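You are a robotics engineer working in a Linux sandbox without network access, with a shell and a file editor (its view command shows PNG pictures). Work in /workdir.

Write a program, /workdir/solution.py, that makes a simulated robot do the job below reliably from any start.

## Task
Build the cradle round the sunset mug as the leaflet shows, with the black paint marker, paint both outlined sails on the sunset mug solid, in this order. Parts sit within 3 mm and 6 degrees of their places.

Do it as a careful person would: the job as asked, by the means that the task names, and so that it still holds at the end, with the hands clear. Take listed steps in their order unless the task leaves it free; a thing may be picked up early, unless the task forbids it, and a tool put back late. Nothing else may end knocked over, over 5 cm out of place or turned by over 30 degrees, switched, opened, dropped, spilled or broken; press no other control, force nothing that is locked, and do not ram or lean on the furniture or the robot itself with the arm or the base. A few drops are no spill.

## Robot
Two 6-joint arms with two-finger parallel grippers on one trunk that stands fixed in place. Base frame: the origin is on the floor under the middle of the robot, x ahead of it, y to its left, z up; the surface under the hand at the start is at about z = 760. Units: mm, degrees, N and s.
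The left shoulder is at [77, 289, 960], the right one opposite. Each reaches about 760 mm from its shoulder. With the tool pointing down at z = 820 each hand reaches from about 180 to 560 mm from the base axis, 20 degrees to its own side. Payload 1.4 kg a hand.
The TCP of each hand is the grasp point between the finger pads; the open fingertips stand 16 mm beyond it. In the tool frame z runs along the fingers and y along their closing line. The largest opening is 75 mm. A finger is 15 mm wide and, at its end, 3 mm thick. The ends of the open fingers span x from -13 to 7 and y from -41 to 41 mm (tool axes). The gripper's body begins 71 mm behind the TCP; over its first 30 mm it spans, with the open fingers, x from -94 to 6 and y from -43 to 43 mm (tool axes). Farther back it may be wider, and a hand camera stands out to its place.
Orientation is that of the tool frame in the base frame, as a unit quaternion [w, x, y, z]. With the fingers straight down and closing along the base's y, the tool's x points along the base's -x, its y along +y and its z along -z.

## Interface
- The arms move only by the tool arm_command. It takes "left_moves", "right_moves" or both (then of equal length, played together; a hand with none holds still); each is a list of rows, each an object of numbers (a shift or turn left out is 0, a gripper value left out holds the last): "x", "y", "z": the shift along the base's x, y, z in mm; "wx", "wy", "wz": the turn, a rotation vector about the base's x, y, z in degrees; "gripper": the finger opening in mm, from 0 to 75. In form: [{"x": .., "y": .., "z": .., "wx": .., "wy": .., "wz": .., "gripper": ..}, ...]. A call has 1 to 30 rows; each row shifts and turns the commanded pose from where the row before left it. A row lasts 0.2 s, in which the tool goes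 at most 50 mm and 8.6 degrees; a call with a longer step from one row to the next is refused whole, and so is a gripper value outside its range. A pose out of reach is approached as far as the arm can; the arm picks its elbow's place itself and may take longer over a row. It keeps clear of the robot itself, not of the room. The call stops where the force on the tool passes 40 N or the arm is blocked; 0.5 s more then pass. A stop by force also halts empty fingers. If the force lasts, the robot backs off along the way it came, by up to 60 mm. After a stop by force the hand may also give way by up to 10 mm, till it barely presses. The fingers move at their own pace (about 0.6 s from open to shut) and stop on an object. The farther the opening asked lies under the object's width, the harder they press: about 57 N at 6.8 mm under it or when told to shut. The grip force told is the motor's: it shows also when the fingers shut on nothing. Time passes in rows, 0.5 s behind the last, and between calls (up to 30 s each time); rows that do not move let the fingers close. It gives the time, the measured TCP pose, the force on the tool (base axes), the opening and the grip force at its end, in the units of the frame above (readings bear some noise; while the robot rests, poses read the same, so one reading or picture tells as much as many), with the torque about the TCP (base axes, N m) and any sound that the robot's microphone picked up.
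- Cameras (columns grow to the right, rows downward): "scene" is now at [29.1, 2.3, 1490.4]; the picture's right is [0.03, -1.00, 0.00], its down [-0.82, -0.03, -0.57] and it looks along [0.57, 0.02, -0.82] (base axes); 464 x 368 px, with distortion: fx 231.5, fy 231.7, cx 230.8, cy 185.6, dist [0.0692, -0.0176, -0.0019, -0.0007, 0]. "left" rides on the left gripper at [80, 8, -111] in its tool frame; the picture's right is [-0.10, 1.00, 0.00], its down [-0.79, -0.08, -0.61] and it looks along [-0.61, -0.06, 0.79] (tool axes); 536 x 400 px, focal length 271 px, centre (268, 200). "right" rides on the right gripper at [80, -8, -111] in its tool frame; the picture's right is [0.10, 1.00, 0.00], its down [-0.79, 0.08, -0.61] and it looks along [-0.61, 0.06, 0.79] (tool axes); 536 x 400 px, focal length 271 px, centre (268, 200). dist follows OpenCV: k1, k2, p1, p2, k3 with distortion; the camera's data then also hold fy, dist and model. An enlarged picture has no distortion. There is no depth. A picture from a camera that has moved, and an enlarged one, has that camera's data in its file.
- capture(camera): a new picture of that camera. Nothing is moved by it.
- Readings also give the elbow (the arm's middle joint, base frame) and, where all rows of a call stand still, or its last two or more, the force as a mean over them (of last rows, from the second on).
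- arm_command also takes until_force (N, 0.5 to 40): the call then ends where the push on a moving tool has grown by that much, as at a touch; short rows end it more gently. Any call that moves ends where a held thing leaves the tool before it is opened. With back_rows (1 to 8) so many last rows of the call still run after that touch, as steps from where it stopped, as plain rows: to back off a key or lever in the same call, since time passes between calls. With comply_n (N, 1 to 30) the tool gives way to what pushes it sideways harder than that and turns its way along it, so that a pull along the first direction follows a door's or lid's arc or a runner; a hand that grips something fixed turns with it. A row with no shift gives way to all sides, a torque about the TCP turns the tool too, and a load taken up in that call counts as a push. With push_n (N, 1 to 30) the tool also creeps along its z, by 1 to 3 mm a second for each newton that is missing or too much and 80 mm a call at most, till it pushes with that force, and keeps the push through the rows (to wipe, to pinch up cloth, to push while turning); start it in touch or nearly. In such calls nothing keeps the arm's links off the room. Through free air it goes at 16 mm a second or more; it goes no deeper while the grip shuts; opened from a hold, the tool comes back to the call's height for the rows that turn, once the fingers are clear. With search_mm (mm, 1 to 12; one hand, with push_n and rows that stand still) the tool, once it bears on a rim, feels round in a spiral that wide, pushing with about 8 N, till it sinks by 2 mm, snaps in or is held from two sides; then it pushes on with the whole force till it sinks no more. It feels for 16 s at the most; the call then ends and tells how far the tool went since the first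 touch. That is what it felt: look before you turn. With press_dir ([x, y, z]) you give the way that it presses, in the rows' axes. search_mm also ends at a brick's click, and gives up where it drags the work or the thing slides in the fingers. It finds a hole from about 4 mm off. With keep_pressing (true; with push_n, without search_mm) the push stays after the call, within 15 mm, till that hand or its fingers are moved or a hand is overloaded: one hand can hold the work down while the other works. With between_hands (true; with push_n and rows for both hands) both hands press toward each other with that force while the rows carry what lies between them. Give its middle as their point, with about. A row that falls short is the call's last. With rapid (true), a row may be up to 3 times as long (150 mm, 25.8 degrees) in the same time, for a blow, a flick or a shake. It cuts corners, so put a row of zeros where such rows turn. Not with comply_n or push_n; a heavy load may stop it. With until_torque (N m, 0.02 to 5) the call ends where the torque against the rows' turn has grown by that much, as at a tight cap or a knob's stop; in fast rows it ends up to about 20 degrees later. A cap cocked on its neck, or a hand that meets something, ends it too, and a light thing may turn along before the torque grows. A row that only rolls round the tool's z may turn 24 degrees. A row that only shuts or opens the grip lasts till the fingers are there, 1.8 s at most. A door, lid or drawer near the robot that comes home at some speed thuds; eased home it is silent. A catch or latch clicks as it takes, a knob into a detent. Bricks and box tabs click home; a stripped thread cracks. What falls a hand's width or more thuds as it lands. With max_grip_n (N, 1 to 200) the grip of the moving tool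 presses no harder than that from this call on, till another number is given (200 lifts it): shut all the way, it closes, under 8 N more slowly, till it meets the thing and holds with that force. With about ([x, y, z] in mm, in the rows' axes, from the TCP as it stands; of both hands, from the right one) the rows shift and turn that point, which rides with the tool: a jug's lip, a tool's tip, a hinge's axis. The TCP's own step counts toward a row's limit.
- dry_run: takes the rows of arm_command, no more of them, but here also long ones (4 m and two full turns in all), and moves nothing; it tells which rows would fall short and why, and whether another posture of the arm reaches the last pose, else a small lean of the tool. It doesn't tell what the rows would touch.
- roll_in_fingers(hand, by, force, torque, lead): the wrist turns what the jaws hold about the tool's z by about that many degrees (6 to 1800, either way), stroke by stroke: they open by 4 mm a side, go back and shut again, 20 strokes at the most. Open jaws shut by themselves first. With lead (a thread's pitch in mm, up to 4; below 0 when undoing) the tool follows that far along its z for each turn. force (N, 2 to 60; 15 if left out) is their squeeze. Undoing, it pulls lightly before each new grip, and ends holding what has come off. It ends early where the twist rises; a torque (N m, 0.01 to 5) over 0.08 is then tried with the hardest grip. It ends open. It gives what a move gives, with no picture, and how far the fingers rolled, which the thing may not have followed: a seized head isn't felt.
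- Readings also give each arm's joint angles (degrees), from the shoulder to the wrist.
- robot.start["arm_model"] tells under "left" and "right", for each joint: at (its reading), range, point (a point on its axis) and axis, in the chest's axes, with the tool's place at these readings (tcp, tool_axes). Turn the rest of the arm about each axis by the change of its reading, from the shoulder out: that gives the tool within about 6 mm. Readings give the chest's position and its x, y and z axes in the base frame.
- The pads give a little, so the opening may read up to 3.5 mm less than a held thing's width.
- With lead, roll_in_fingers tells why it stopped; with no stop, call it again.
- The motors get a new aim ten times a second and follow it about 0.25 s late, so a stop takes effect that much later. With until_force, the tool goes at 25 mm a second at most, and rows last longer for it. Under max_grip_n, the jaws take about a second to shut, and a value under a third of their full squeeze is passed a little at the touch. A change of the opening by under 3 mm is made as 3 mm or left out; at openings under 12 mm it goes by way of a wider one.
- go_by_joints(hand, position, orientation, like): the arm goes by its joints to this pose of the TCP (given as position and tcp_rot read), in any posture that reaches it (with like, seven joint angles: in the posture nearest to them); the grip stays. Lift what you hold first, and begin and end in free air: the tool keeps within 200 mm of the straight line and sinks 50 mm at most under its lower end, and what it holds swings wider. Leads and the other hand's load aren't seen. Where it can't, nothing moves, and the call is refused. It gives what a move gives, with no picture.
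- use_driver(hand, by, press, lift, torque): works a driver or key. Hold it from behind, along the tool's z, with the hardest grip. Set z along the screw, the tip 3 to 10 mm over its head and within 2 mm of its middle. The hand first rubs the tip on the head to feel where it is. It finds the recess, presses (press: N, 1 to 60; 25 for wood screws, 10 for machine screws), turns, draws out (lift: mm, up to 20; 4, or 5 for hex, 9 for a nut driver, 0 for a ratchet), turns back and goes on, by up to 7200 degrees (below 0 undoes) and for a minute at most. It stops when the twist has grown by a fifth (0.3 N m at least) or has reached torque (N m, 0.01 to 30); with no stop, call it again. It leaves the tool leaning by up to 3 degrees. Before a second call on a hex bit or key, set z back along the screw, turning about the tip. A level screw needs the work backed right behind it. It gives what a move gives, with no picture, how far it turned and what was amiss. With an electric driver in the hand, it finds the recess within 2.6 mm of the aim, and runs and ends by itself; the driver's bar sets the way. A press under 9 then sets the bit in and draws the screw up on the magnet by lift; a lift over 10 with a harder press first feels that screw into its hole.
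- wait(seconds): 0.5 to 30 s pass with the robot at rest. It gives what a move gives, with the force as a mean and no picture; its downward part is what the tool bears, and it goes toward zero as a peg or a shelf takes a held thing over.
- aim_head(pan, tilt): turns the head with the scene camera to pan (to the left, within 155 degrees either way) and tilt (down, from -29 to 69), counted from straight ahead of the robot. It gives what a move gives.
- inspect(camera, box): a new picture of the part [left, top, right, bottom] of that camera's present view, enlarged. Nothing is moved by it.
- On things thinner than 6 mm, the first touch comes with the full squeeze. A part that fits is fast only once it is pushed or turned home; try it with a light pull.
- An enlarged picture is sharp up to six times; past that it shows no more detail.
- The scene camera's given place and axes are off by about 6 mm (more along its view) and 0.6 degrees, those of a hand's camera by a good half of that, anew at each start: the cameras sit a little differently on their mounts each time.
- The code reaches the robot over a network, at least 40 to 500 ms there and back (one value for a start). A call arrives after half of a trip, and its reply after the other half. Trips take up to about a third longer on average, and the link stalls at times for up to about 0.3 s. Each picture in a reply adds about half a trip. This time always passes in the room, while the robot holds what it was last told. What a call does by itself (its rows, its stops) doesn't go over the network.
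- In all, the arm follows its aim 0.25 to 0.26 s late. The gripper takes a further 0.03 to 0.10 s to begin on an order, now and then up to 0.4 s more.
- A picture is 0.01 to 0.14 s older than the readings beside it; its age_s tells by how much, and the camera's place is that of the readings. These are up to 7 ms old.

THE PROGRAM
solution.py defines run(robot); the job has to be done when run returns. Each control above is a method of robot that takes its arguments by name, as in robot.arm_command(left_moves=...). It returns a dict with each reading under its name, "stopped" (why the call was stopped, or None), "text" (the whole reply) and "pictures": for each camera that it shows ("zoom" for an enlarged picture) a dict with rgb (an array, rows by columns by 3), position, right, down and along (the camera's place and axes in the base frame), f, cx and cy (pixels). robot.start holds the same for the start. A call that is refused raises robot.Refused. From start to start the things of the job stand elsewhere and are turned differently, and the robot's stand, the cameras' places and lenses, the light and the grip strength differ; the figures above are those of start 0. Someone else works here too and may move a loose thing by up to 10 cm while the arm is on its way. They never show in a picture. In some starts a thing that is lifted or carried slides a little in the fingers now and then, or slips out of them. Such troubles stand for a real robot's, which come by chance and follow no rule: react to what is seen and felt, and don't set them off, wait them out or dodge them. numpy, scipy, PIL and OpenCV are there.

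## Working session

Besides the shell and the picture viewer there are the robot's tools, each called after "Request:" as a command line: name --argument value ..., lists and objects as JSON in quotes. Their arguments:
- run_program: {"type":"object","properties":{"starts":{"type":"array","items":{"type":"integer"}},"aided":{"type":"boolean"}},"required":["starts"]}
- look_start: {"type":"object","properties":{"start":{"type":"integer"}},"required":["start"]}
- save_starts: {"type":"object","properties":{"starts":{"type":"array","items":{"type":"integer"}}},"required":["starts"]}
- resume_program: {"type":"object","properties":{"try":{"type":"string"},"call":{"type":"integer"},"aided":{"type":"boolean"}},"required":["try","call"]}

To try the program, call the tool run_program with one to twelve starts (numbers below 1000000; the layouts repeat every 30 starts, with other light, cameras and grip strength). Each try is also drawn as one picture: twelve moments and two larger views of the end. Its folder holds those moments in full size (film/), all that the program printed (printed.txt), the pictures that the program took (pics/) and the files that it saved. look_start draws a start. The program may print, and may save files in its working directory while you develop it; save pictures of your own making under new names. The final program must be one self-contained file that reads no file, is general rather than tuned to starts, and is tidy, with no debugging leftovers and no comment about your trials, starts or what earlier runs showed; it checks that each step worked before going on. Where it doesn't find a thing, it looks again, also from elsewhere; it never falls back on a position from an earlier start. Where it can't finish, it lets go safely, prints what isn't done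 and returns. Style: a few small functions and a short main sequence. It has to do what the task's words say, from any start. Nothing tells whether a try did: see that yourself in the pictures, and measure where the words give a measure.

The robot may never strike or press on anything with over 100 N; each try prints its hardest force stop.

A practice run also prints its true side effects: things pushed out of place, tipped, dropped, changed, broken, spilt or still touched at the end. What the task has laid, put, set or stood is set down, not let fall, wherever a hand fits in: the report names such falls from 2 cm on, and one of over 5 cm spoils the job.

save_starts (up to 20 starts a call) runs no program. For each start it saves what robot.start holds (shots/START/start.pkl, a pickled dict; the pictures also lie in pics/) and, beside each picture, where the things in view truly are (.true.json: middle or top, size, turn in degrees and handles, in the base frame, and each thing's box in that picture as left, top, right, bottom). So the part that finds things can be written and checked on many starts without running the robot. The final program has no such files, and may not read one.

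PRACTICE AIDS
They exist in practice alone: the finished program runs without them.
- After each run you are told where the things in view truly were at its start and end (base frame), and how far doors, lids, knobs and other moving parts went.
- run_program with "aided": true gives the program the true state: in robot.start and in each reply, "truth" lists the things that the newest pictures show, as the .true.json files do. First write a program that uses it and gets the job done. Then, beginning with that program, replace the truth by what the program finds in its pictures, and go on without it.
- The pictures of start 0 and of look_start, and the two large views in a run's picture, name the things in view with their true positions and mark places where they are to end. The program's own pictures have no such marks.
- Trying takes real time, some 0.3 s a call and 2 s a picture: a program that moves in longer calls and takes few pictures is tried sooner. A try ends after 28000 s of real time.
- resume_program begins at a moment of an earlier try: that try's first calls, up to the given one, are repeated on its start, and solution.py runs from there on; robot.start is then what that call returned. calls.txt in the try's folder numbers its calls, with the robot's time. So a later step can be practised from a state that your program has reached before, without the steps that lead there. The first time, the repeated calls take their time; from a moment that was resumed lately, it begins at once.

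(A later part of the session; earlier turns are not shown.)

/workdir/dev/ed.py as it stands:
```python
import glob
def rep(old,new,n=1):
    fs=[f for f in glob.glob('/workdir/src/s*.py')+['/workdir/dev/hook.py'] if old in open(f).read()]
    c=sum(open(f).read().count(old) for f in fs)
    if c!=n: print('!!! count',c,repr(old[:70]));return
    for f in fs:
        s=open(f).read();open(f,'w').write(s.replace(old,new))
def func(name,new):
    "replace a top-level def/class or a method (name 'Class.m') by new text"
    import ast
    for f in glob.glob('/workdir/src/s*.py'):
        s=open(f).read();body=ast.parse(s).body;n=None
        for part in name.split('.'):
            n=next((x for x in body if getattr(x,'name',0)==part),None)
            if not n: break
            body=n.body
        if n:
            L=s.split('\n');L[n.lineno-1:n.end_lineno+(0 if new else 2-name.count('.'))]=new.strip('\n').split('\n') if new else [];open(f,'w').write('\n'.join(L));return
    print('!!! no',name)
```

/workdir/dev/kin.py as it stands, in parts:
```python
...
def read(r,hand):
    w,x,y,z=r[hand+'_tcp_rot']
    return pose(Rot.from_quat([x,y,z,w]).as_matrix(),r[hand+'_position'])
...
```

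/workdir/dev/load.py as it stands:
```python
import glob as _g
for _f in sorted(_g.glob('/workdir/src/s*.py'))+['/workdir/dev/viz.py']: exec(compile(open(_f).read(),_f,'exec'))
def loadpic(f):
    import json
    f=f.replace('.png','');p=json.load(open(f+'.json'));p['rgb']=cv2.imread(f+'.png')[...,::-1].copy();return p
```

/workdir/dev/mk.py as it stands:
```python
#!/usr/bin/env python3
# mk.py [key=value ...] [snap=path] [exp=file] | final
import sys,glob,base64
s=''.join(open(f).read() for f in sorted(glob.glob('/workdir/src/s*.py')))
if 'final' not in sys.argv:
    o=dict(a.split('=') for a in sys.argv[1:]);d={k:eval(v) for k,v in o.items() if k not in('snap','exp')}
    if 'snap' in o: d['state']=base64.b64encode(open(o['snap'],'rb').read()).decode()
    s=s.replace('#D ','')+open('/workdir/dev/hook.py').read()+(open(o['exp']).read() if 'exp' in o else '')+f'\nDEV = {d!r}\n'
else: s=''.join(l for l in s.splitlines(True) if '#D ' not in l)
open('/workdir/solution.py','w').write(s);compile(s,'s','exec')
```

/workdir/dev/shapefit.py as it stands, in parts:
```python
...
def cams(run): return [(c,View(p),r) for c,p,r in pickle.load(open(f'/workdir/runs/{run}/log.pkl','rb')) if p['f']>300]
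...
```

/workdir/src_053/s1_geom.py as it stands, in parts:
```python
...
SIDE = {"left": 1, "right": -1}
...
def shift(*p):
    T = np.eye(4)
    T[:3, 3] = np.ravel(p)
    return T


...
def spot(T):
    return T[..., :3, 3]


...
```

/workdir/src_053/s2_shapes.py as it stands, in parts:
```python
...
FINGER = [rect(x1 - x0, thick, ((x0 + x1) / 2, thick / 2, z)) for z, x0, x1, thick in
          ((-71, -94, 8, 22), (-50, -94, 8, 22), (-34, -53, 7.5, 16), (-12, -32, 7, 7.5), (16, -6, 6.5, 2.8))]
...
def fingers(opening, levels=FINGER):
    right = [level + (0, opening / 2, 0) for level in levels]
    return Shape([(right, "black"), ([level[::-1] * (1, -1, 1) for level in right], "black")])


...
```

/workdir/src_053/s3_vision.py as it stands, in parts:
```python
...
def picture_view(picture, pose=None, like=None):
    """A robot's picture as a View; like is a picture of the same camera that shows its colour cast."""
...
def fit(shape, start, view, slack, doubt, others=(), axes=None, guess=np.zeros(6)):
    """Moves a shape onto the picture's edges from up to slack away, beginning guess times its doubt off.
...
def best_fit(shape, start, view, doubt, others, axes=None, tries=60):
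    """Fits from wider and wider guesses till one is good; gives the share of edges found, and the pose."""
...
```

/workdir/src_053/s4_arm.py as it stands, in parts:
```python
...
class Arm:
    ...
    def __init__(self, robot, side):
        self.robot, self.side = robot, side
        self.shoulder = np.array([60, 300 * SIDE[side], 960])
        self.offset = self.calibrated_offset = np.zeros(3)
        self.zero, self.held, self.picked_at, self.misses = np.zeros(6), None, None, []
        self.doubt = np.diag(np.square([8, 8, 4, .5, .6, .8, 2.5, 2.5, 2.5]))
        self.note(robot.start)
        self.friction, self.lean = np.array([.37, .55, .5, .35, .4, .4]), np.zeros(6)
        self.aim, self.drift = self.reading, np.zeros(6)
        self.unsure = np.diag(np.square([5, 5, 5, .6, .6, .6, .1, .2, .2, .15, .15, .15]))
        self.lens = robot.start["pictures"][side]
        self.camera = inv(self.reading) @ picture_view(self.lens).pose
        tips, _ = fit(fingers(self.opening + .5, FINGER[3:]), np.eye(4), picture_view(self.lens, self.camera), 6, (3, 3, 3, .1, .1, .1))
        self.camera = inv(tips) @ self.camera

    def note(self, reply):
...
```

View /workdir/pics/m.png

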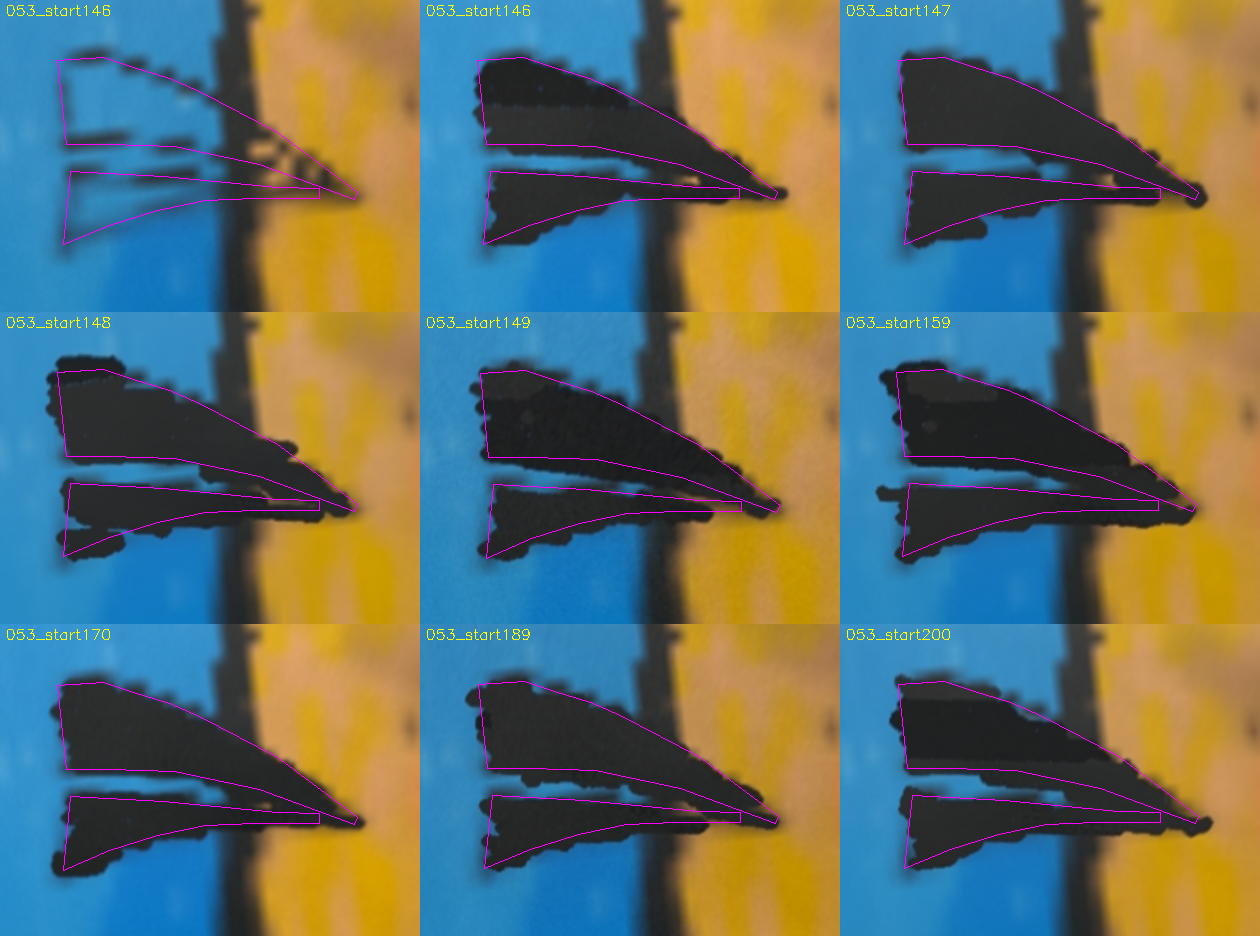

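```bash
cd /workdir/dev; cat t67.py; cat ../src/s8_paint.py
```

```text
# coverage of the full outlines and spill, from first and last chart pictures
exec(open('load.py').read())
import sys,glob,re
ims=[]
for d in [d for g in sys.argv[1:] for d in sorted(glob.glob(f'../runs/{g}/rec.pkl'))]:
    run=d.split('/')[2];R=pickle.load(open(d,'rb'));L=open(d[:-7]+'log.txt').read().split('\n')
    B=[l for l in L if ' bare ' in l]
    if not B: continue
    O=[l for l in L if ' outline ' in l][0];ints=lambda l:np.array(re.findall(r'-?\d+',l.split('[')[-1]),int)
    arms,b,_,_=snap(sorted(glob.glob(f'../runs/{run}/snap*[0-9].pkl'))[-1]);arm=arms[1]
    def chart(l):
        c=int(l.split()[0]);r=[r for r in R if r['call']<c][-1];v=picture_view(picat(run,c),r['cam'],arm.lens)
        im=sample(cv2.GaussianBlur(v.image,(0,0),.7),v.project(apply(r['seen'],on_mug(np.dstack(np.indices(CHART_SIZE)[::-1])))));k=np.ptp(im,axis=2);return k/np.median(k),im
    (c0,i0),(c1,i1)=chart(O),chart(B[-1]);z=np.zeros(CHART_SIZE,np.uint8);tr=z.copy();p=[]
    for r in R:
        if r['down']: p.append((r['nib'][2],41*np.arctan2(*r['nib'][:2])))
        elif p: cv2.polylines(tr,[on_chart(p)],False,1,14);p=[]
    painted=np.where(c0>.3,c1<.45*c0,np.roll(tr,ints(B[-1]),(1,0))>0)
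    M=[cv2.fillPoly(z.copy(),[on_chart(s+ints(O)/10)],1) for s in SAILS];dist=cv2.distanceTransform(np.uint8(sum(M)==0),cv2.DIST_L2,5)/10
    pp=cv2.morphologyEx(np.uint8(painted),cv2.MORPH_OPEN,disc(2))>0
    print(run,'area',[m.sum()//100 for m in M][0],'cover',np.array([(painted*m).sum()/m.sum() for m in M]),'spill mm2 >0,.5,1,1.5,2',np.array([(pp&(dist>t)).sum()/100 for t in (0,.5,1,1.5,2)]).round(1),'max %.1f'%dist[pp].max())
    for i in (i0,i1)[bool(ims):]:
        im=cv2.resize((i*190).clip(0,255).astype(np.uint8),None,fx=1.2,fy=1.2);cv2.polylines(im,[np.int32(on_chart(s+ints(O)/10)*1.2) for s in SAILS],True,(255,0,255));cv2.putText(im,run,(5,15),0,.5,(255,255,0));ims.append(im)
sheet(ims,3)
# ---------------------------------------------------------------- painting

# The mug's print, along its axis and round it toward the handle: the sails' outlines and the horizon.
SAILS = [[(-20.6, -2.8), (-21.3, -9.8), (-17.5, -10), (-15, -9.2), (-12, -8.3), (-9.5, -7.2), (-3, -3.8), (3.7, 1.2), (3.4, 1.8),
          (-4.5, -1.1), (-11.6, -2.6), (-17, -2.8)],
         [(-20.2, -.5), (-12.5, -.1), (-3, .8), (.5, .9), (.5, 1.7), (-5, 1.7), (-9, 1.9), (-13, 2.7), (-17, 4), (-20.8, 5.6)]]
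HORIZON = [(-6.4, -15), (-6.4, 11)]
CHART, CHART_SIZE, DOTS = np.array([-26, -15]), (260, 350), 10  # the print's unrolled part: corner, pixels, pixels a mm
MIDDLE = (180, 130)
NIB, NIB_RADIUS, LINE_WIDTH, PITCH = (0, 0, 64.2), .8, 1.4, .8
SWEEP, DIP, SWING = np.eye(6)[[0, 3, 4]]  # the joints that paint
PRESS = .9  # degrees by which the wrist is asked to dip beyond the glaze
EASE = -.3  # the same while the nib is pushed outward, when it would dig in
BRACE = np.array([0, .22, .25, 0, 0, 0])  # what shoulder and elbow give under that push


def on_mug(pixels, lift=0.):
    u, w = np.moveaxis(np.asarray(pixels) / DOTS + CHART, -1, 0)
    return np.stack([(41 + lift) * np.sin(w / 41), (41 + lift) * np.cos(w / 41), u], -1)


def on_chart(places):
    return np.int32((places - CHART) * DOTS + .5)


def best_shift(pattern, image, reach=25):
    """By how many pixels a pattern must be moved to match an image of its size."""
    scores = cv2.matchTemplate(np.float32(image), np.float32(pattern[reach:-reach, reach:-reach]), cv2.TM_CCORR)
    return np.array(cv2.minMaxLoc(cv2.GaussianBlur(scores, (0, 0), 4))[3]) - reach


class Pen:
    """Moves the held marker's nib by three joints alone, so that the others' friction keeps them still.

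    The first joint sweeps it along the mug. The soft wrist rests it on the glaze and swings it from row to row."""

    def __init__(self, arm, bench, mug):
        self.arm, self.mug, self.cradle = arm, mug, bench.but(bench.the(MUG))
        self.down, self.depth = False, 0
        arm.offset = arm.calibrated_offset
        travel(arm, bench, self.stance(MIDDLE, 25))
        gauge(arm, bench)

    def stance(self, pixel, height):
        """The tool's pose with the nib over a place, seen from the side, ahead of the wrist and a little beside it."""
        arm, point = self.arm, apply(self.mug.pose, on_mug(pixel, height))
        nib = apply(arm.held.pose, NIB)
        aside = turn("y", 12 - np.degrees(np.arctan2(nib[0] + 44, nib[2] + 166.3))) @ shift(-nib)
        return pointing(point, arm.bearing(point), 40, 81) @ aside

    def poise(self, pixel):
        """Brings the nib high over a place, and eases the joints so that none is about to slip."""
        arm = self.arm
        self.look()
        joints = arm.joints(self.stance(pixel, NIB_RADIUS)) - 4.5 * DIP
        arm.follow(Leg(joints - 1.5, 6), Leg(joints, 3))
        #D LOG('  poise', arm.joints(arm.pose) - joints, 'fr', arm.friction, 'drift', arm.drift)
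        arm.learn(joints)
        arm.lean *= 0
        self.command, self.pivot, self.path = solve_joints(arm.aim, arm.shoulder), arm.shoulder + arm.offset, []
        self.move(np.full(6, -.35))
        self.free_lag = self.wrist_lag()

    def look(self):
        """Finds the mug and the marker in a new picture, and from them where the nib is or would land."""
        arm, mug = self.arm, self.mug
        before = arm.pose @ arm.held.pose
        view = arm.look(np.vstack([mug.corners, apply(before, ring(8, 20 * Z, 4))]), 4)
        held, marker = best_fit(MARKER, before, view, (.3, .1, .3, .2, .4, .2), arm.hiders(), arm.pose, 2)
        if held < .78:
            held, marker = best_fit(MARKER, before, view, (3, .3, 3, .5, 6, .5), arm.hiders(), arm.pose)
        hiders = self.cradle + arm.hiders() + [Thing(MARKER, marker)]
        share, seen = best_fit(MUG, mug.pose, view, (1, 1, 1, .05, 1, .05), hiders, tries=3)
        if min(held, share) < .4:
            raise Setback("the marker or the mug is not seen where it should be")
        arm.held.pose, riding = inv(arm.pose) @ [marker, seen]
        arm.zero = arm.zero + gap(mug.pose, seen)[4] * DIP
        arm.offset = arm.offset + spot(mug.pose - arm.pose @ riding)
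        self.locate(apply(arm.pose @ arm.held.pose, NIB))
        #D _Dev.view = view; _Dev.rec.append(dict(call=_Dev.calls, cam=view.pose, seen=seen, command=solve_joints(arm.aim, arm.shoulder), marker=marker, held=arm.held.pose, down=self.down, q=solve_joints(arm.reading, arm.shoulder), nib=apply(inv(mug.pose), self.nib), depth=self.depth, drop=self.drop, shares=(held, share)))

    def locate(self, nib):
        """A picture tells the nib's depth poorly; while it is down, the glaze tells it."""
        arm = self.arm
        ray = unit(nib - spot(arm.pose @ arm.camera))
        if self.down:
            if abs(self.way_to_glaze(nib, ray)) > 4:
                raise Setback("the nib is off the glaze")
            self.depth = self.way_to_glaze(nib, ray)
        self.moves = arm.jacobian(arm.joints(arm.pose), nib)[:3]
        self.drop = self.way_to_glaze(nib + self.depth * ray, self.moves @ DIP)
        self.nib = nib + self.depth * ray + self.drop * self.moves @ DIP
        if self.down:
            x, y, z = apply(inv(self.mug.pose), self.nib)
            self.path.append((z, 41 * np.arctan2(x, y)))

    def way_to_glaze(self, point, direction):
        """How many times direction takes the nib from point to the glaze, or nearest to it."""
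        p, d = apply(inv(self.mug.pose), point)[:2], (direction @ self.mug.pose[:3, :3])[:2]
        return (-p @ d - np.sqrt(max(0, (p @ d) ** 2 - d @ d * (p @ p - (41 + NIB_RADIUS) ** 2)))) / (d @ d)

    def polar(self, points):
        """How far round the shoulder, and how far from it."""
        x, y, _ = (points - self.pivot).T
        return np.stack([WORK_REACH * np.arctan2(y, x), np.hypot(x, y)], -1)

    def places(self, pixels):
        return self.polar(apply(self.mug.pose, on_mug(pixels, NIB_RADIUS)))

    @property
    def at(self):
        return self.polar(self.nib)

    def wrist_lag(self):
        return (self.command - solve_joints(self.arm.reading, self.arm.shoulder))[3]

    def move(self, change, look=True):
        """Changes the joints' commands gently, keeping the nib's push on the glaze as it was."""
        arm, rows = self.arm, []
        if self.down:
            change = change + (self.free_lag + (EASE if change @ SWING > 0 else PRESS) - self.wrist_lag()) * DIP
        count = int(abs(change).max() / .35) + 1
        for _ in range(count):
            self.command += change / count
            rows += arm.rows_to(arm.chain(self.command)[0])
        arm.send(rows + [{"x": 0}])
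        if look:
            self.look()

    def play(self, way):
        """The part of its play that the first joint's command can safely cross to turn this way."""
        turned, self.arm.lean[0] = way - self.arm.lean[0], way
        return turned * (self.arm.friction[0] + BACKLASH[0]) / 2

    def sweep(self, to_go):
        """Sweeps the nib as far as to_go() tells, in ever smaller steps since it goes in jerks."""
        way = np.sign(to_go())
        for longest in range(3, 40, 2):
            if way * to_go() < .9:
                break
            step = np.clip(way * to_go() - 2, .6, longest if self.down else 2)
            self.move((self.play(way) + way * np.degrees(step / WORK_REACH)) * SWEEP)

    def row(self, area, outward=0):
        """How far beside the nib its row in an area begins and ends, or the row so much farther out."""
        off = abs(area[:, 1] - self.at[1] - outward)
        row = np.sort(area[off < off.min() + .15, 0]) - self.at[0]
        return min(np.split(row, 1 + np.flatnonzero(np.diff(row) > 10)), key=lambda part: abs(part).min())[[0, -1]]

    def off_rows(self, area):
        return abs(area[:, 1] - self.at[1]).min()

    def swing(self, outward):
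        """Takes the nib about so much farther from the shoulder, and some times as far to the left."""
        moved = self.nib + self.moves @ SWING
        gain = self.polar(moved + self.way_to_glaze(moved, self.moves @ DIP) * self.moves @ DIP)[1] - self.at[1]
        if gain < .3:
            raise Setback("the wrist cannot swing the nib that far")
        self.move(np.clip(outward / gain, -1, 1) * SWING)

    def land(self, goal):
        self.move((self.drop - 1.4) * DIP)
        for _ in range(12):
            if abs(goal[1] - self.at[1]) > .6:
                self.swing(.8 * (goal[1] - self.at[1]))
            elif abs(goal[0] - self.at[0]) > 1.4:
                self.sweep(lambda: goal[0] - self.at[0])
        if norm(goal - self.at) > 2:
            raise Setback("the nib would land in the wrong place")
        self.down = True
        self.move(self.drop * DIP + BRACE)
        #D LOG('  landed', self.at - goal, 'depth', self.depth, 'lag', self.wrist_lag() - self.free_lag)
        if goal[1] - self.at[1] > 1.7:
            raise Setback("the nib has landed short")

    def lift(self):
        if self.down:
            self.down = False
            self.move(self.play(0) * SWEEP, look=False)
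        self.move(-4.5 * DIP - BRACE, look=False)

    def hatch(self, area):
        """Paints rows from where the nib is across the greater part of an area."""
        way = 1 if np.median(area[:, 1]) > self.at[1] else -1
        for _ in range(30):
            if norm(area - self.at, axis=1).min() > 5:
                raise Setback("the nib has left the sail")
            if self.off_rows(area) < .6:
                for side in (way, -way):
                    self.sweep(lambda: side * max(0, *side * self.row(area)) * (self.off_rows(area) < .9))
            left = (way * (area[:, 1] - self.at[1])).max()
            if left < .65:
                break
            step = way * min(PITCH, left - .3)
            self.sweep(lambda: np.clip(0, *self.row(area, step) - 1.5 * way))  # so that the swing ends in the area
            self.swing(step)


class Sails:
    """Where the sails are on the chart, where the nib has been, and how far beside that its paint lands (slip).

    A bare patch under speck square mm is not worth another landing."""

    def __init__(self):
        self.mug, self.masks, self.solid, self.speck = None, None, False, .6
        self.traced, self.slip = np.zeros(CHART_SIZE, np.uint8), np.array([-9, -5])

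    def colour(self, pen):
        """How colourful the chart looks with the nib out of the way."""
        pen.poise(MIDDLE)
        points = apply(pen.mug.pose, on_mug(np.dstack(np.indices(CHART_SIZE)[::-1])))
        view = pen.arm.look(np.vstack(points), 1)
        #D _Dev.zoom = view
        colour = np.ptp(sample(cv2.GaussianBlur(view.image, (0, 0), .7), view.project(points)), axis=2)
        return colour / np.median(colour)

    def find(self, pen):
        self.unpainted = self.colour(pen)
        lines = cv2.polylines(0 * self.traced, [on_chart(line) for line in SAILS + [HORIZON]], True, 1, 5)
        by = best_shift(lines, np.arctan(5 * (cv2.GaussianBlur(self.unpainted, (0, 0), 12) - self.unpainted)))
        self.masks = [cv2.erode(cv2.fillPoly(0 * self.traced, [on_chart(sail + by / DOTS)], 1), disc(1)) for sail in SAILS]
        #D LOG('outline', by); _chart(self, pen)

    def bare_patch(self, pen):
        """The largest patch of the sails without paint. Where the print is dark itself, the nib's path tells."""
        painted, telling = self.colour(pen) < .45 * self.unpainted, self.unpainted > .3
        if (painted & telling).sum() > 3 * DOTS ** 2:
            self.slip = best_shift(self.traced, telling * (painted - .5))
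        painted = np.where(telling, painted, np.roll(self.traced, self.slip, (1, 0)) > 0)
        bare = cv2.morphologyEx(sum(self.masks) * ~painted, cv2.MORPH_OPEN, np.ones((3, 3)))
        _, labels = cv2.connectedComponents(cv2.morphologyEx(bare, cv2.MORPH_CLOSE, np.ones((1, 41))) * sum(self.masks))
        #D LOG('bare', [round(float((bare * m).sum() / m.sum()), 3) for m in self.masks], 'slip', self.slip); _chart(self, pen, bare)
        return bare * (labels == 1 + np.bincount(labels[bare > 0], minlength=2)[1:].argmax())

    def cover(self, pen, patch):
        """Lands the nib well inside the sail, near the patch's far end since it is best drawn inward, and hatches."""
        sail, area = max(self.masks, key=lambda mask: (mask * patch).sum()), 0 * patch
        inland = cv2.distanceTransform(sail, cv2.DIST_L2, 5)[sail > 0]
        inside, patch = (np.argwhere(mask)[:, ::-1] for mask in (sail, patch))
        far_end = patch[patch[:, 1] < patch[0, 1] + 2 * DOTS, 0].mean(), patch[0, 1]
        start = inside[np.argmax(inland.clip(0, 11) - .05 * norm(inside - far_end, axis=1))]
        fill(area, np.vstack([patch, start + ring(3, 0)[:, :2]]), 1)
        area = sail * cv2.dilate(area, np.ones((1, 5 * DOTS + 1)))  # the nib needs room to swing from row to row
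        pen.poise(start - self.slip)
        with suppress(Setback):
            pen.land(pen.places(start - self.slip))
            pen.hatch(pen.places(np.argwhere(area)[:, ::-1] - self.slip))
        pen.lift()
        if pen.path:
            cv2.polylines(self.traced, [on_chart(pen.path)], False, 1, round(LINE_WIDTH * DOTS))

    def paint(self, arms, bench):
        """Takes the marker and fills bare patches till none is left; tells whether the sails were solid."""
        if self.solid or not take_marker(arms, bench, True):
            return self.solid
        pen = Pen(arms[1], bench, bench.the(MUG))
        sight(pen.arm, bench, pen.mug)
        pen.mug = self.mug = Thing(MUG, moved_to((self.mug or pen.mug).pose, spot(pen.mug.pose)))
        if not self.masks:
            self.find(pen)
        for _ in range(14):
            patch = self.bare_patch(pen) if self.traced.any() else cv2.erode(self.masks[0], disc(27))
            self.solid = patch.sum() < self.speck * DOTS ** 2
            if self.solid:
                break
            self.speck += .12
            self.cover(pen, patch)
        pen.arm.go(shift(30 * Z) @ pen.arm.pose)
```

```bash
cd /workdir/dev; cat > t82.py <<'E'
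exec(open('load.py').read())
import glob,sys,time
rows=[]
for d in sorted(glob.glob('/workdir/shots/*'),key=lambda d:int(d.split('/')[-1])):
    S=pickle.load(open(d+'/start.pkl','rb'))
    for side in SIDE:
        R=shift(S[side+'_position']);R[:3,:3]=Rotation.from_quat(np.roll(S[side+'_tcp_rot'],-1)).as_matrix()
        lens=S['pictures'][side];cam=inv(R)@picture_view(lens).pose;v=picture_view(lens,cam)
        F=fingers(S[side+'_gripper_width']+.5,FINGER[3:])
        T0,h0=fit(F,np.eye(4),v,6,(3,3,3,.1,.1,.1))
        t=time.time();s1,T1=best_fit(F,np.eye(4),v,(3,3,4,.1,.1,.1),(),tries=30);t=time.time()-t
        T2,h2=fit(F,T1,v,2,(3,3,4,.1,.1,.1))
        print(d[15:],side,'%.2f %.2f %.2f'%(h0.mean(),s1,h2.mean()),spot(T0),spot(T1)-spot(T0),spot(T2)-spot(T1),'%.1f'%t)
E
python t82.py | awk '{print}' | cut -c1-130
```

```text
0 left 0.56 0.56 0.57 [-5.94 -1.95  3.61] [ 0.02 -0.02  0.04] [-0.03 -0.01  0.09] 0.3
0 right 0.46 0.46 0.45 [ 1.24 -0.42 -2.95] [0.1  0.02 0.07] [ 0.   -0.05 -0.38] 0.3
1 left 0.46 0.46 0.47 [-0.87  2.36  0.81] [ 0.02 -0.   -0.18] [-0.02  0.    0.19] 0.3
1 right 0.44 0.45 0.44 [-0.13  0.12 -1.32] [ 0.   -0.   -0.02] [ 0.01 -0.01  0.01] 0.3
2 left 0.53 0.53 0.52 [-3.3  -0.36  2.23] [-0.05 -0.01  0.12] [0.02 0.02 0.07] 0.3
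2 right 0.48 0.47 0.50 [-4.05  2.74  3.59] [ 0.01  0.01 -0.06] [-0.08  0.01  0.38] 0.3
3 left 0.52 0.54 0.52 [-2.49 -0.85  0.42] [-0.03  0.04  0.35] [ 0.03 -0.03 -0.15] 0.3
3 right 0.50 0.50 0.50 [ 2.13  0.69 -1.64] [ 0.01 -0.   -0.15] [ 0.    0.01 -0.06] 0.3
4 left 0.52 0.52 0.52 [-0.37 -4.69 -2.69] [ 0.01  0.03 -0.05] [0.02 0.   0.05] 0.3
4 right 0.48 0.48 0.48 [-1.75 -0.14  2.22] [-0.02  0.02  0.11] [-0.02  0.    0.08] 0.3
5 left 0.56 0.56 0.56 [1.84 2.7  0.46] [ 0.03 -0.01 -0.08] [ 0.    0.03 -0.13] 0.3
5 right 0.52 0.51 0.53 [-0.06  1.69 -4.73] [ 0.01  0.02 -0.01] [ 0.03  0.   -0.16] 0.3
6 left 0.50 0.50 0.48 [ 1.33 -2.08  1.62] [ 0.   -0.    0.04] [-0.03 -0.    0.01] 0.3
6 right 0.49 0.47 0.49 [-5.02 -0.79  4.04] [-0.01 -0.    0.07] [-0.03 -0.01  0.19] 0.3
7 left 0.53 0.53 0.53 [-1.58  0.15 -1.44] [-0.01 -0.   -0.07] [ 0.06  0.02 -0.23] 0.3
7 right 0.52 0.51 0.51 [-5.09  1.37 -2.13] [-0.04  0.02  0.  ] [ 0.   -0.01  0.04] 0.3
8 left 0.53 0.51 0.53 [ 5.2   2.56 -3.29] [-0.01 -0.01 -0.05] [ 0.08  0.   -0.07] 0.3
8 right 0.47 0.47 0.46 [ 4.04 -1.45 -1.1 ] [ 0.04 -0.   -0.02] [-0.03 -0.01 -0.19] 0.3
9 left 0.49 0.49 0.48 [ 1.81  0.86 -2.23] [ 0.04 -0.01 -0.07] [-0.04  0.03 -0.04] 0.3
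9 right 0.48 0.48 0.48 [1.78 5.29 2.41] [ 0.   -0.01  0.05] [-0.03  0.02  0.01] 0.3
10 left 0.54 0.54 0.55 [-0.1  -3.96  1.33] [ 0.04  0.   -0.25] [ 0.   -0.    0.17] 0.3
10 right 0.51 0.51 0.51 [-3.43 -0.74 -1.92] [ 0.04 -0.01 -0.2 ] [-0.02 -0.    0.09] 0.2
11 left 0.49 0.50 0.50 [-1.63  2.54  2.15] [-0.01 -0.02 -0.04] [-0.03  0.01 -0.1 ] 0.3
11 right 0.46 0.46 0.45 [-3.92 -2.75 -3.4 ] [0.01 0.02 0.03] [ 0.02 -0.02  0.05] 0.3
12 left 0.53 0.51 0.52 [ 5.1   1.12 -2.54] [-0.02  0.01  0.03] [ 0.05 -0.   -0.17] 0.3
12 right 0.46 0.45 0.45 [1.24 2.05 0.8 ] [-0.  0.  0.] [ 0.01 -0.01  0.05] 0.3
13 left 0.51 0.51 0.51 [ 3.52 -0.55 -0.64] [-0.04  0.   -0.04] [ 0.1  -0.   -0.15] 0.3
13 right 0.52 0.51 0.50 [-3.11 -1.91  0.02] [-0.02  0.02  0.09] [-0.02 -0.    0.06] 0.3
14 left 0.52 0.53 0.52 [ 0.05 -0.31 -4.03] [ 0.01  0.01 -0.23] [ 0.09 -0.03 -0.12] 0.3
14 right 0.53 0.54 0.52 [-1.85 -0.93  0.37] [-0.02  0.03  0.13] [-0.    0.    0.16] 0.2
15 left 0.45 0.44 0.45 [-0.23 -3.14 -4.22] [-0.01  0.    0.12] [ 0.07 -0.01 -0.35] 0.3
15 right 0.52 0.52 0.53 [-1.09 -1.4   0.67] [ 0.03 -0.    0.05] [ 0.02 -0.01 -0.11] 0.3
16 left 0.50 0.49 0.49 [ 0.13  1.25 -1.54] [-0.01  0.    0.03] [ 0.07 -0.   -0.15] 0.3
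16 right 0.48 0.47 0.47 [-2.92 -0.82  3.92] [-0.03  0.03  0.17] [-0.01 -0.03 -0.11] 0.3
17 left 0.49 0.49 0.49 [-0.11  1.83 -0.95] [-0.02 -0.01 -0.08] [ 0.04  0.01 -0.06] 0.3
17 right 0.43 0.43 0.44 [ 1.84 -1.48 -2.36] [ 0.01 -0.02 -0.1 ] [ 0.05  0.   -0.06] 0.3
18 left 0.50 0.50 0.51 [-1.25 -2.48  2.61] [-0.01 -0.01 -0.02] [-0.01  0.    0.1 ] 0.3
18 right 0.48 0.49 0.48 [-1.93  1.44 -0.61] [-0.01  0.02  0.1 ] [ 0.03 -0.02 -0.07] 0.3
19 left 0.47 0.49 0.49 [ 1.95  0.25 -0.05] [ 0.04 -0.   -0.1 ] [ 0.02  0.01 -0.18] 0.3
19 right 0.42 0.43 0.42 [-2.99 -0.59 -0.51] [-0.01 -0.    0.03] [-0.01 -0.02  0.03] 0.3
20 left 0.52 0.51 0.51 [-3.28 -1.24  1.97] [-0.01 -0.    0.06] [ 0.01 -0.01 -0.15] 0.3
20 right 0.50 0.50 0.50 [ 4.41 -0.05 -3.66] [-0.04  0.03  0.18] [ 0.08 -0.02 -0.25] 0.2
21 left 0.51 0.52 0.51 [ 3.45 -0.55 -1.36] [-0.01  0.01 -0.09] [ 0.05 -0.02 -0.05] 0.3
21 right 0.41 0.42 0.42 [ 4.36 -1.02 -0.87] [0.01 0.02 0.07] [ 0.01 -0.01 -0.09] 0.3
22 left 0.51 0.51 0.52 [ 0.15 -3.25  4.53] [-0.02  0.04 -0.01] [-0.06 -0.01  0.26] 0.3
22 right 0.47 0.46 0.45 [ 0.06 -0.65 -3.4 ] [-0.    0.02  0.21] [-0.   -0.02 -0.17] 0.2
23 left 0.48 0.47 0.48 [-2.78  3.38 -0.47] [-0.02 -0.01 -0.05] [0.   0.01 0.06] 0.2
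23 right 0.50 0.50 0.49 [-2.91 -2.65 -1.56] [ 0.01  0.   -0.04] [-0.01 -0.01 -0.06] 0.2
24 left 0.41 0.42 0.42 [ 1.27  2.83 -0.56] [-0.  -0.  -0.1] [0.   0.03 0.22] 0.2
24 right 0.45 0.44 0.44 [ 2.3  -2.97 -1.44] [-0.04  0.01 -0.11] [ 0.05 -0.01  0.09] 0.2
25 left 0.51 0.51 0.48 [-3.88  0.66  3.32] [-0.04 -0.02 -0.04] [-0.01  0.03  0.21] 0.2
25 right 0.47 0.47 0.47 [-1.3   2.92 -1.01] [ 0.03 -0.03 -0.15] [-0.03  0.02  0.1 ] 0.2
26 left 0.49 0.49 0.50 [ 3.38  0.95 -3.11] [-0.02 -0.02 -0.12] [0.05 0.   0.04] 0.3
26 right 0.29 0.41 0.44 [ 3.57 -0.83 -2.28] [ 1.85 -1.2  -4.12] [ 0.06 -0.01 -0.05] 0.2
27 left 0.48 0.47 0.48 [ 3.29  1.86 -3.6 ] [ 0.03  0.01 -0.  ] [ 0.03 -0.01 -0.04] 0.2
27 right 0.52 0.51 0.51 [-0.96 -1.31  1.48] [-0.    0.    0.04] [-0.02 -0.    0.14] 0.2
28 left 0.48 0.48 0.48 [-1.2  -2.2   1.37] [-0.01 -0.01 -0.01] [-0.    0.02  0.03] 0.2
28 right 0.47 0.49 0.47 [1.63 0.22 2.09] [0.02 0.02 0.14] [-0.04 -0.    0.22] 0.2
29 left 0.50 0.48 0.49 [-4.21  2.49  6.34] [-0.08  0.01  0.46] [ 0.03  0.   -0.21] 0.2
29 right 0.50 0.50 0.48 [-2.51 -1.4  -0.82] [-0.02  0.02  0.12] [ 0.01 -0.03 -0.22] 0.2
600 left 0.48 0.50 0.49 [ 0.79  0.92 -1.68] [ 0.03  0.01 -0.33] [0.02 0.   0.16] 0.2
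600 right 0.45 0.46 0.46 [-2.17 -3.96 -1.52] [-0.07 -0.01  0.4 ] [ 0.09  0.01 -0.38] 0.2
601 left 0.49 0.47 0.48 [-3.24 -0.32  4.28] [-0.02 -0.01  0.1 ] [ 0.   -0.   -0.06] 0.2
601 right 0.47 0.45 0.47 [-9.29  0.93  2.38] [-0.16  0.02  0.34] [ 0.05 -0.01 -0.23] 0.2
602 left 0.49 0.49 0.48 [4.33 2.71 1.72] [0.01 0.01 0.05] [ 0.04 -0.   -0.32] 0.2
602 right 0.49 0.47 0.47 [ 4.86 -0.39 -5.06] [-0.    0.   -0.06] [ 0.04 -0.   -0.02] 0.2
603 left 0.49 0.48 0.48 [-1.51  0.78  2.36] [-0.03  0.    0.06] [-0.02  0.    0.08] 0.2
603 right 0.46 0.48 0.47 [-1.47  1.38 -1.74] [-0.01  0.02 -0.06] [0.01 0.01 0.23] 0.2
604 left 0.49 0.49 0.50 [ 1.54  3.65 -5.34] [-0.06  0.02  0.31] [ 0.12 -0.01 -0.29] 0.3
604 right 0.43 0.44 0.43 [ 4.18  0.75 -1.71] [-0.02  0.01  0.08] [ 0.05 -0.01 -0.06] 0.3
605 left 0.55 0.54 0.54 [-3.99 -2.06  0.59] [ 0.01 -0.02 -0.16] [-0.07  0.01  0.24] 0.3
605 right 0.49 0.48 0.50 [ 0.58  0.74 -5.73] [-0.01 -0.02  0.09] [ 0.1  -0.04 -0.58] 0.2
606 left 0.49 0.47 0.49 [-7.05 -0.89 -0.72] [-0.01 -0.01  0.09] [ 0.    0.01 -0.04] 0.2
606 right 0.46 0.44 0.44 [ 0.7  -1.42 -2.96] [ 0.01  0.   -0.03] [ 0.02  0.   -0.03] 0.2
607 left 0.52 0.49 0.51 [ 2.01  1.93 -6.64] [ 0.02  0.   -0.03] [ 0.05 -0.   -0.25] 0.2
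607 right 0.51 0.49 0.49 [-5.12  3.55  0.55] [-0.05  0.    0.14] [ 0.02  0.01 -0.12] 0.2
608 left 0.51 0.49 0.48 [-4.42  1.95  3.07] [-0.04 -0.    0.05] [-0.03  0.02  0.2 ] 0.2
608 right 0.42 0.43 0.43 [ 1.41 -1.33 -2.2 ] [ 0.01 -0.01 -0.23] [ 0.05 -0.01 -0.07] 0.2
609 left 0.54 0.54 0.53 [-0.48 -0.99 -1.8 ] [ 0.    0.02 -0.18] [ 0.   -0.01 -0.02] 0.2
609 right 0.47 0.47 0.47 [-0.4  -1.38 -4.14] [-0.01 -0.    0.12] [ 0.05 -0.01 -0.2 ] 0.2
610 left 0.52 0.52 0.51 [ 0.22 -0.91 -0.97] [ 0.06 -0.03 -0.21] [-0.04  0.03  0.18] 0.2
610 right 0.46 0.47 0.46 [ 2.17 -3.59 -0.53] [ 0.02  0.02 -0.12] [ 0.03 -0.03 -0.19] 0.2
611 left 0.50 0.50 0.49 [-1.98 -2.56  1.  ] [ 0.02  0.01 -0.19] [-0.06  0.    0.33] 0.2
611 right 0.47 0.49 0.48 [-2.76 -1.37 -0.3 ] [-0.02  0.03  0.44] [-0.05 -0.    0.04] 0.2
612 left 0.52 0.50 0.50 [0.73 2.88 5.92] [-0.03  0.    0.07] [-0.  -0.  -0.1] 0.2
612 right 0.48 0.48 0.50 [ 0.09 -2.39  3.88] [-0.03 -0.01  0.05] [0.02 0.01 0.1 ] 0.2
613 left 0.47 0.47 0.48 [-0.15  1.15 -3.01] [ 0.03  0.01 -0.39] [0.02 0.01 0.16] 0.2
613 right 0.52 0.53 0.53 [-1.02  0.33  1.6 ] [-0.03  0.03  0.09] [-0.03 -0.    0.15] 0.2
614 left 0.53 0.52 0.52 [ 5.96 -0.44 -2.  ] [ 0.02  0.04 -0.02] [-0.01 -0.04  0.27] 0.2
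614 right 0.47 0.46 0.46 [-0.82 -0.49  3.54] [-0.02 -0.   -0.02] [-0.   -0.    0.23] 0.3
615 left 0.49 0.51 0.50 [-0.93 -0.13 -1.67] [ 0.01  0.   -0.14] [ 0.01 -0.01  0.01] 0.2
615 right 0.43 0.42 0.44 [ 1.15  1.16 -7.  ] [0.01 0.02 0.21] [ 0.04 -0.   -0.23] 0.2
616 left 0.51 0.50 0.52 [ 3.23 -2.93 -0.88] [-0.06  0.01  0.19] [ 0.05 -0.01 -0.1 ] 0.2
616 right 0.47 0.47 0.46 [-3.28 -2.11  0.84] [ 0.05 -0.01 -0.11] [-0.02 -0.01  0.09] 0.2
617 left 0.46 0.45 0.45 [ 4.47  2.95 -3.61] [-0.02  0.01  0.02] [ 0.11 -0.01 -0.33] 0.3
617 right 0.44 0.43 0.41 [ 3.98 -1.44 -3.52] [-0.08  0.07  0.49] [ 0.11 -0.09 -0.6 ] 0.2
618 left 0.49 0.48 0.49 [-1.92  5.83  0.78] [ 0.02 -0.   -0.19] [-0.02  0.01  0.05] 0.2
618 right 0.47 0.47 0.48 [ 4.01 -0.71 -2.52] [-0.02  0.   -0.06] [ 0.1  -0.03 -0.26] 0.2
619 left 0.50 0.50 0.50 [ 1.19  2.61 -1.38] [ 0.04 -0.01 -0.08] [-0.03  0.01  0.03] 0.2
619 right 0.44 0.42 0.45 [-6.07  0.68  7.75] [-0.06  0.06  0.64] [-0.13  0.02  0.26] 0.2
```

```bash
cd /workdir/dev; cat > t83.py <<'E'
exec(open('load.py').read())
import glob,sys,time
S=pickle.load(open('/workdir/shots/0/start.pkl','rb'));cams={}
for side in SIDE:
    R=shift(S[side+'_position']);R[:3,:3]=Rotation.from_quat(np.roll(S[side+'_tcp_rot'],-1)).as_matrix()
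    cams[side]=inv(R)@picture_view(S['pictures'][side]).pose
seen=set();rng=np.random.default_rng(1);bad=n=0
F=fingers(75.5,FINGER[3:])
for d in sorted(glob.glob('/workdir/runs/0[45]*_start*')):
    st=d.split('start')[1]
    if st in seen: continue
    try: pics={s:loadpic(d+f'/pics/000_{s}.png') for s in SIDE}
    except Exception: continue
    seen.add(st)
    for side in SIDE:
        v=picture_view(pics[side],cams[side])
        T0,h0=fit(F,np.eye(4),v,6,(3,3,3,.1,.1,.1))
        s1,T1=best_fit(F,np.eye(4),v,(4,3,4,.1,.1,.1),())
        if norm(spot(T1)-spot(T0))>1 or s1<.41: print(st,side,'%.2f %.2f'%(h0.mean(),s1),spot(T0),spot(T1))
        e=np.array([-.58,0,.81])*rng.choice([-11,11])+rng.normal(size=3)*2
        v=picture_view(pics[side],shift(e)@inv(T1)@cams[side]);s2,T2=best_fit(F,np.eye(4),v,(4,3,4,.1,.1,.1),())
        n+=1
        if norm(spot(T2)-e)>1.5: bad+=1;print('  synth',st,side,e,spot(T2),s2)
print(len(seen),bad,n)
E
python t83.py
```

```text
64 left 0.42 0.39 [ 8.3   1.47 -9.03] [ 8.3   1.46 -9.21]
  synth 140 right [ 7.33 -2.67 -7.64] [ 3.77 -0.2  -1.57] 0.3994218842252542
146 right 0.42 0.40 [ 4.79 -0.67 -7.4 ] [ 4.82 -0.69 -7.51]
200 right 0.30 0.45 [-1.29 -2.18  2.22] [ 4.16 -5.33 -7.57]
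61 1 122
```

```bash
cd /workdir/dev; cat > e53.py <<'E'
from ed import *
rep("""        tips, _ = fit(fingers(self.opening + .5, FINGER[3:]), np.eye(4), picture_view(self.lens, self.camera), 6, (3, 3, 3, .1, .1, .1))
        self.camera = inv(tips) @ self.camera
""","""        tips, view = fingers(self.opening + .5, FINGER[3:]), picture_view(self.lens, self.camera)
        self.camera = inv(best_fit(tips, np.eye(4), view, (4, 3, 4, .1, .1, .1), ())[1]) @ self.camera
""")
E
PYTHONPATH=. python e53.py; grep -n -B4 -A1 SETBACK ../runs/053_start149/log.txt | cut -c1-200; echo; grep -n -B4 -A1 SETBACK ../runs/053_start159/log.txt | cut -c1-200
```

```text
267-572 1172s miss [1. -0.2 -1.4] over 0.00 F [-3.6, 1.3, 1.6]
268-573 1174s grasped 53.10 [0.8 -0.2 -2.2 0.6 -0.3 0.1]
269-575 1176s refit pad 0.92 295 [0.4 0.2 -0.4 -0.5 1.7 -0.2]
270-580 1187s refit pad 0.89 295 [0. -0. -0. 2.8 0. -0. ]
271:580 1187s SETBACK the cork pad sits askew in the fingers
272-582 1190s refit pad 0.92 300 [-0. 0.1 0.1 -2.9 -0.1 0.2]
--
330-1272 1901s landed [-0.4 -1.1] depth 0.69 lag 0.62
331-1386 1995s poise [0.1 0.2 -0.2 0.1 0. -0.1] fr [0.4 0.4 0.4 0.4 0.2 0.3] drift [0.2 -0.1 0.9 0.1 -0.2 0.1]
332-1389 1996s bare [0.05, 0.094] slip [-8 -5]
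333-1391 2002s poise [0.1 0. -0.3 0.3 -0.1 0.1] fr [0.4 0.4 0.4 0.3 0.2 0.4] drift [-0.2 -0.3 0.7 0.1 -0.2 0. ]
334:1423 2028s SETBACK the nib is off the glaze
335-1427 2038s poise [-0.1 -0. 0.2 -0.1 0. -0.2] fr [0.4 0.4 0.4 0.3 0.2 0.4] drift [-0.3 -0.6 0.3 0.1 -0.2 0.1]
336-1430 2039s bare [0.057, 0.107] slip [-7 -5]
337-1432 2044s poise [0.2 -0.2 0.2 -0.2 -0.1 0. ] fr [0.4 0.4 0.3 0.3 0.2 0.4] drift [-0.2 -0.2 0.6 0.1 -0.2 0. ]
338-1476 2079s landed [1.6 -2. ] depth 1.55 lag 0.85
339:1476 2079s SETBACK the nib has landed short
340-1480 2089s poise [-0.3 -0.1 0. 0.1 0.3 -0.1] fr [0.4 0.4 0.3 0.4 0.2 0.4] drift [0.2 -0.7 0.8 0.2 -0.2 0. ]
341-1483 2090s bare [0.05, 0.088] slip [-8 -5]
342-1485 2095s poise [-0.2 0.3 0.1 -0.3 0.2 0.1] fr [0.4 0.4 0.3 0.4 0.2 0.4] drift [0.2 0.1 0.7 0.1 -0.2 0. ]
343-1517 2122s landed [0.8 -3. ] depth -0.13 lag 0.61
344:1517 2122s SETBACK the nib has landed short
345-1521 2131s poise [0.2 -0.2 0.3 -0. -0.2 0.1] fr [0.4 0.4 0.3 0.4 0.2 0.3] drift [-0.2 0.4 1.2 0.1 -0.2 0. ]

261-1101 1691s poise [-0.1 0.2 -0.1 0.1 -0. 0. ] fr [0.4 0.6 0.4 0.3 0.3 0.3] drift [0.4 -0.5 1.2 -0.1 -0.1 -0. ]
262-1104 1692s bare [0.046, 0.213] slip [-10 -5]
263-1106 1698s poise [0.2 0.2 -0.1 0.2 -0.4 0.1] fr [0.5 0.5 0.4 0.3 0.3 0.3] drift [0.1 -0.2 1. -0.1 -0.2 -0. ]
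264-1130 1720s landed [-1.4 -2. ] depth -0.18 lag 0.41
265:1130 1720s SETBACK the nib has landed short
266-1134 1730s poise [0.1 0.1 0.1 0. 0.2 0. ] fr [0.5 0.5 0.4 0.2 0.3 0.3] drift [-0. -0.8 0.9 -0. -0.2 0. ]
--
274-1352 1946s poise [-0.1 0. 0.1 0.1 0.1 0.1] fr [0.5 0.5 0.4 0.3 0.3 0.3] drift [-0.1 -0.8 1.1 -0. -0.2 0. ]
275-1355 1948s bare [0.045, 0.007] slip [-10 -5]
276-1357 1953s poise [-0.1 -0.1 -0.1 0. 0.2 0.2] fr [0.5 0.5 0.4 0.3 0.3 0.3] drift [-0.1 -0.6 1.2 -0. -0.2 0. ]
277-1377 1972s landed [-0.1 -2.1] depth 0.36 lag 0.72
278:1377 1972s SETBACK the nib has landed short
279-1381 1982s poise [-0. 0.1 0. 0.2 -0.1 -0.1] fr [0.5 0.5 0.4 0.3 0.3 0.3] drift [-0.1 -0.4 1. -0.1 -0.2 0. ]
--
287-1517 2115s poise [-0.1 -0.1 -0. -0.2 -0.2 0.1] fr [0.5 0.5 0.4 0.2 0.3 0.3] drift [0. -0.6 1.2 -0. -0.2 -0. ]
288-1520 2116s bare [0.039, 0.007] slip [-10 -5]
289-1522 2122s poise [-0. -0. 0.2 0.2 0.1 -0.1] fr [0.5 0.5 0.4 0.2 0.3 0.3] drift [-0. -0.5 1.2 -0. -0.2 0. ]
290-1552 2149s landed [-1.5 -3.4] depth -0.30 lag 0.49
291:1552 2149s SETBACK the nib has landed short
292-1556 2159s poise [0.1 -0. 0.2 -0.2 0.1 0.2] fr [0.5 0.5 0.4 0.2 0.3 0.3] drift [0.2 -0.4 1.2 -0. -0.2 -0. ]
```

```bash
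cd /workdir/dev; python mk.py final; cd ..; cp -r src src_054; grep -n -E "DEV|LOG|#D|_Dev|open\(|imwrite|pickle" solution.py; wc solution.py; python -c "import solution"
```

```text
 1803 11844 91121 solution.py
```

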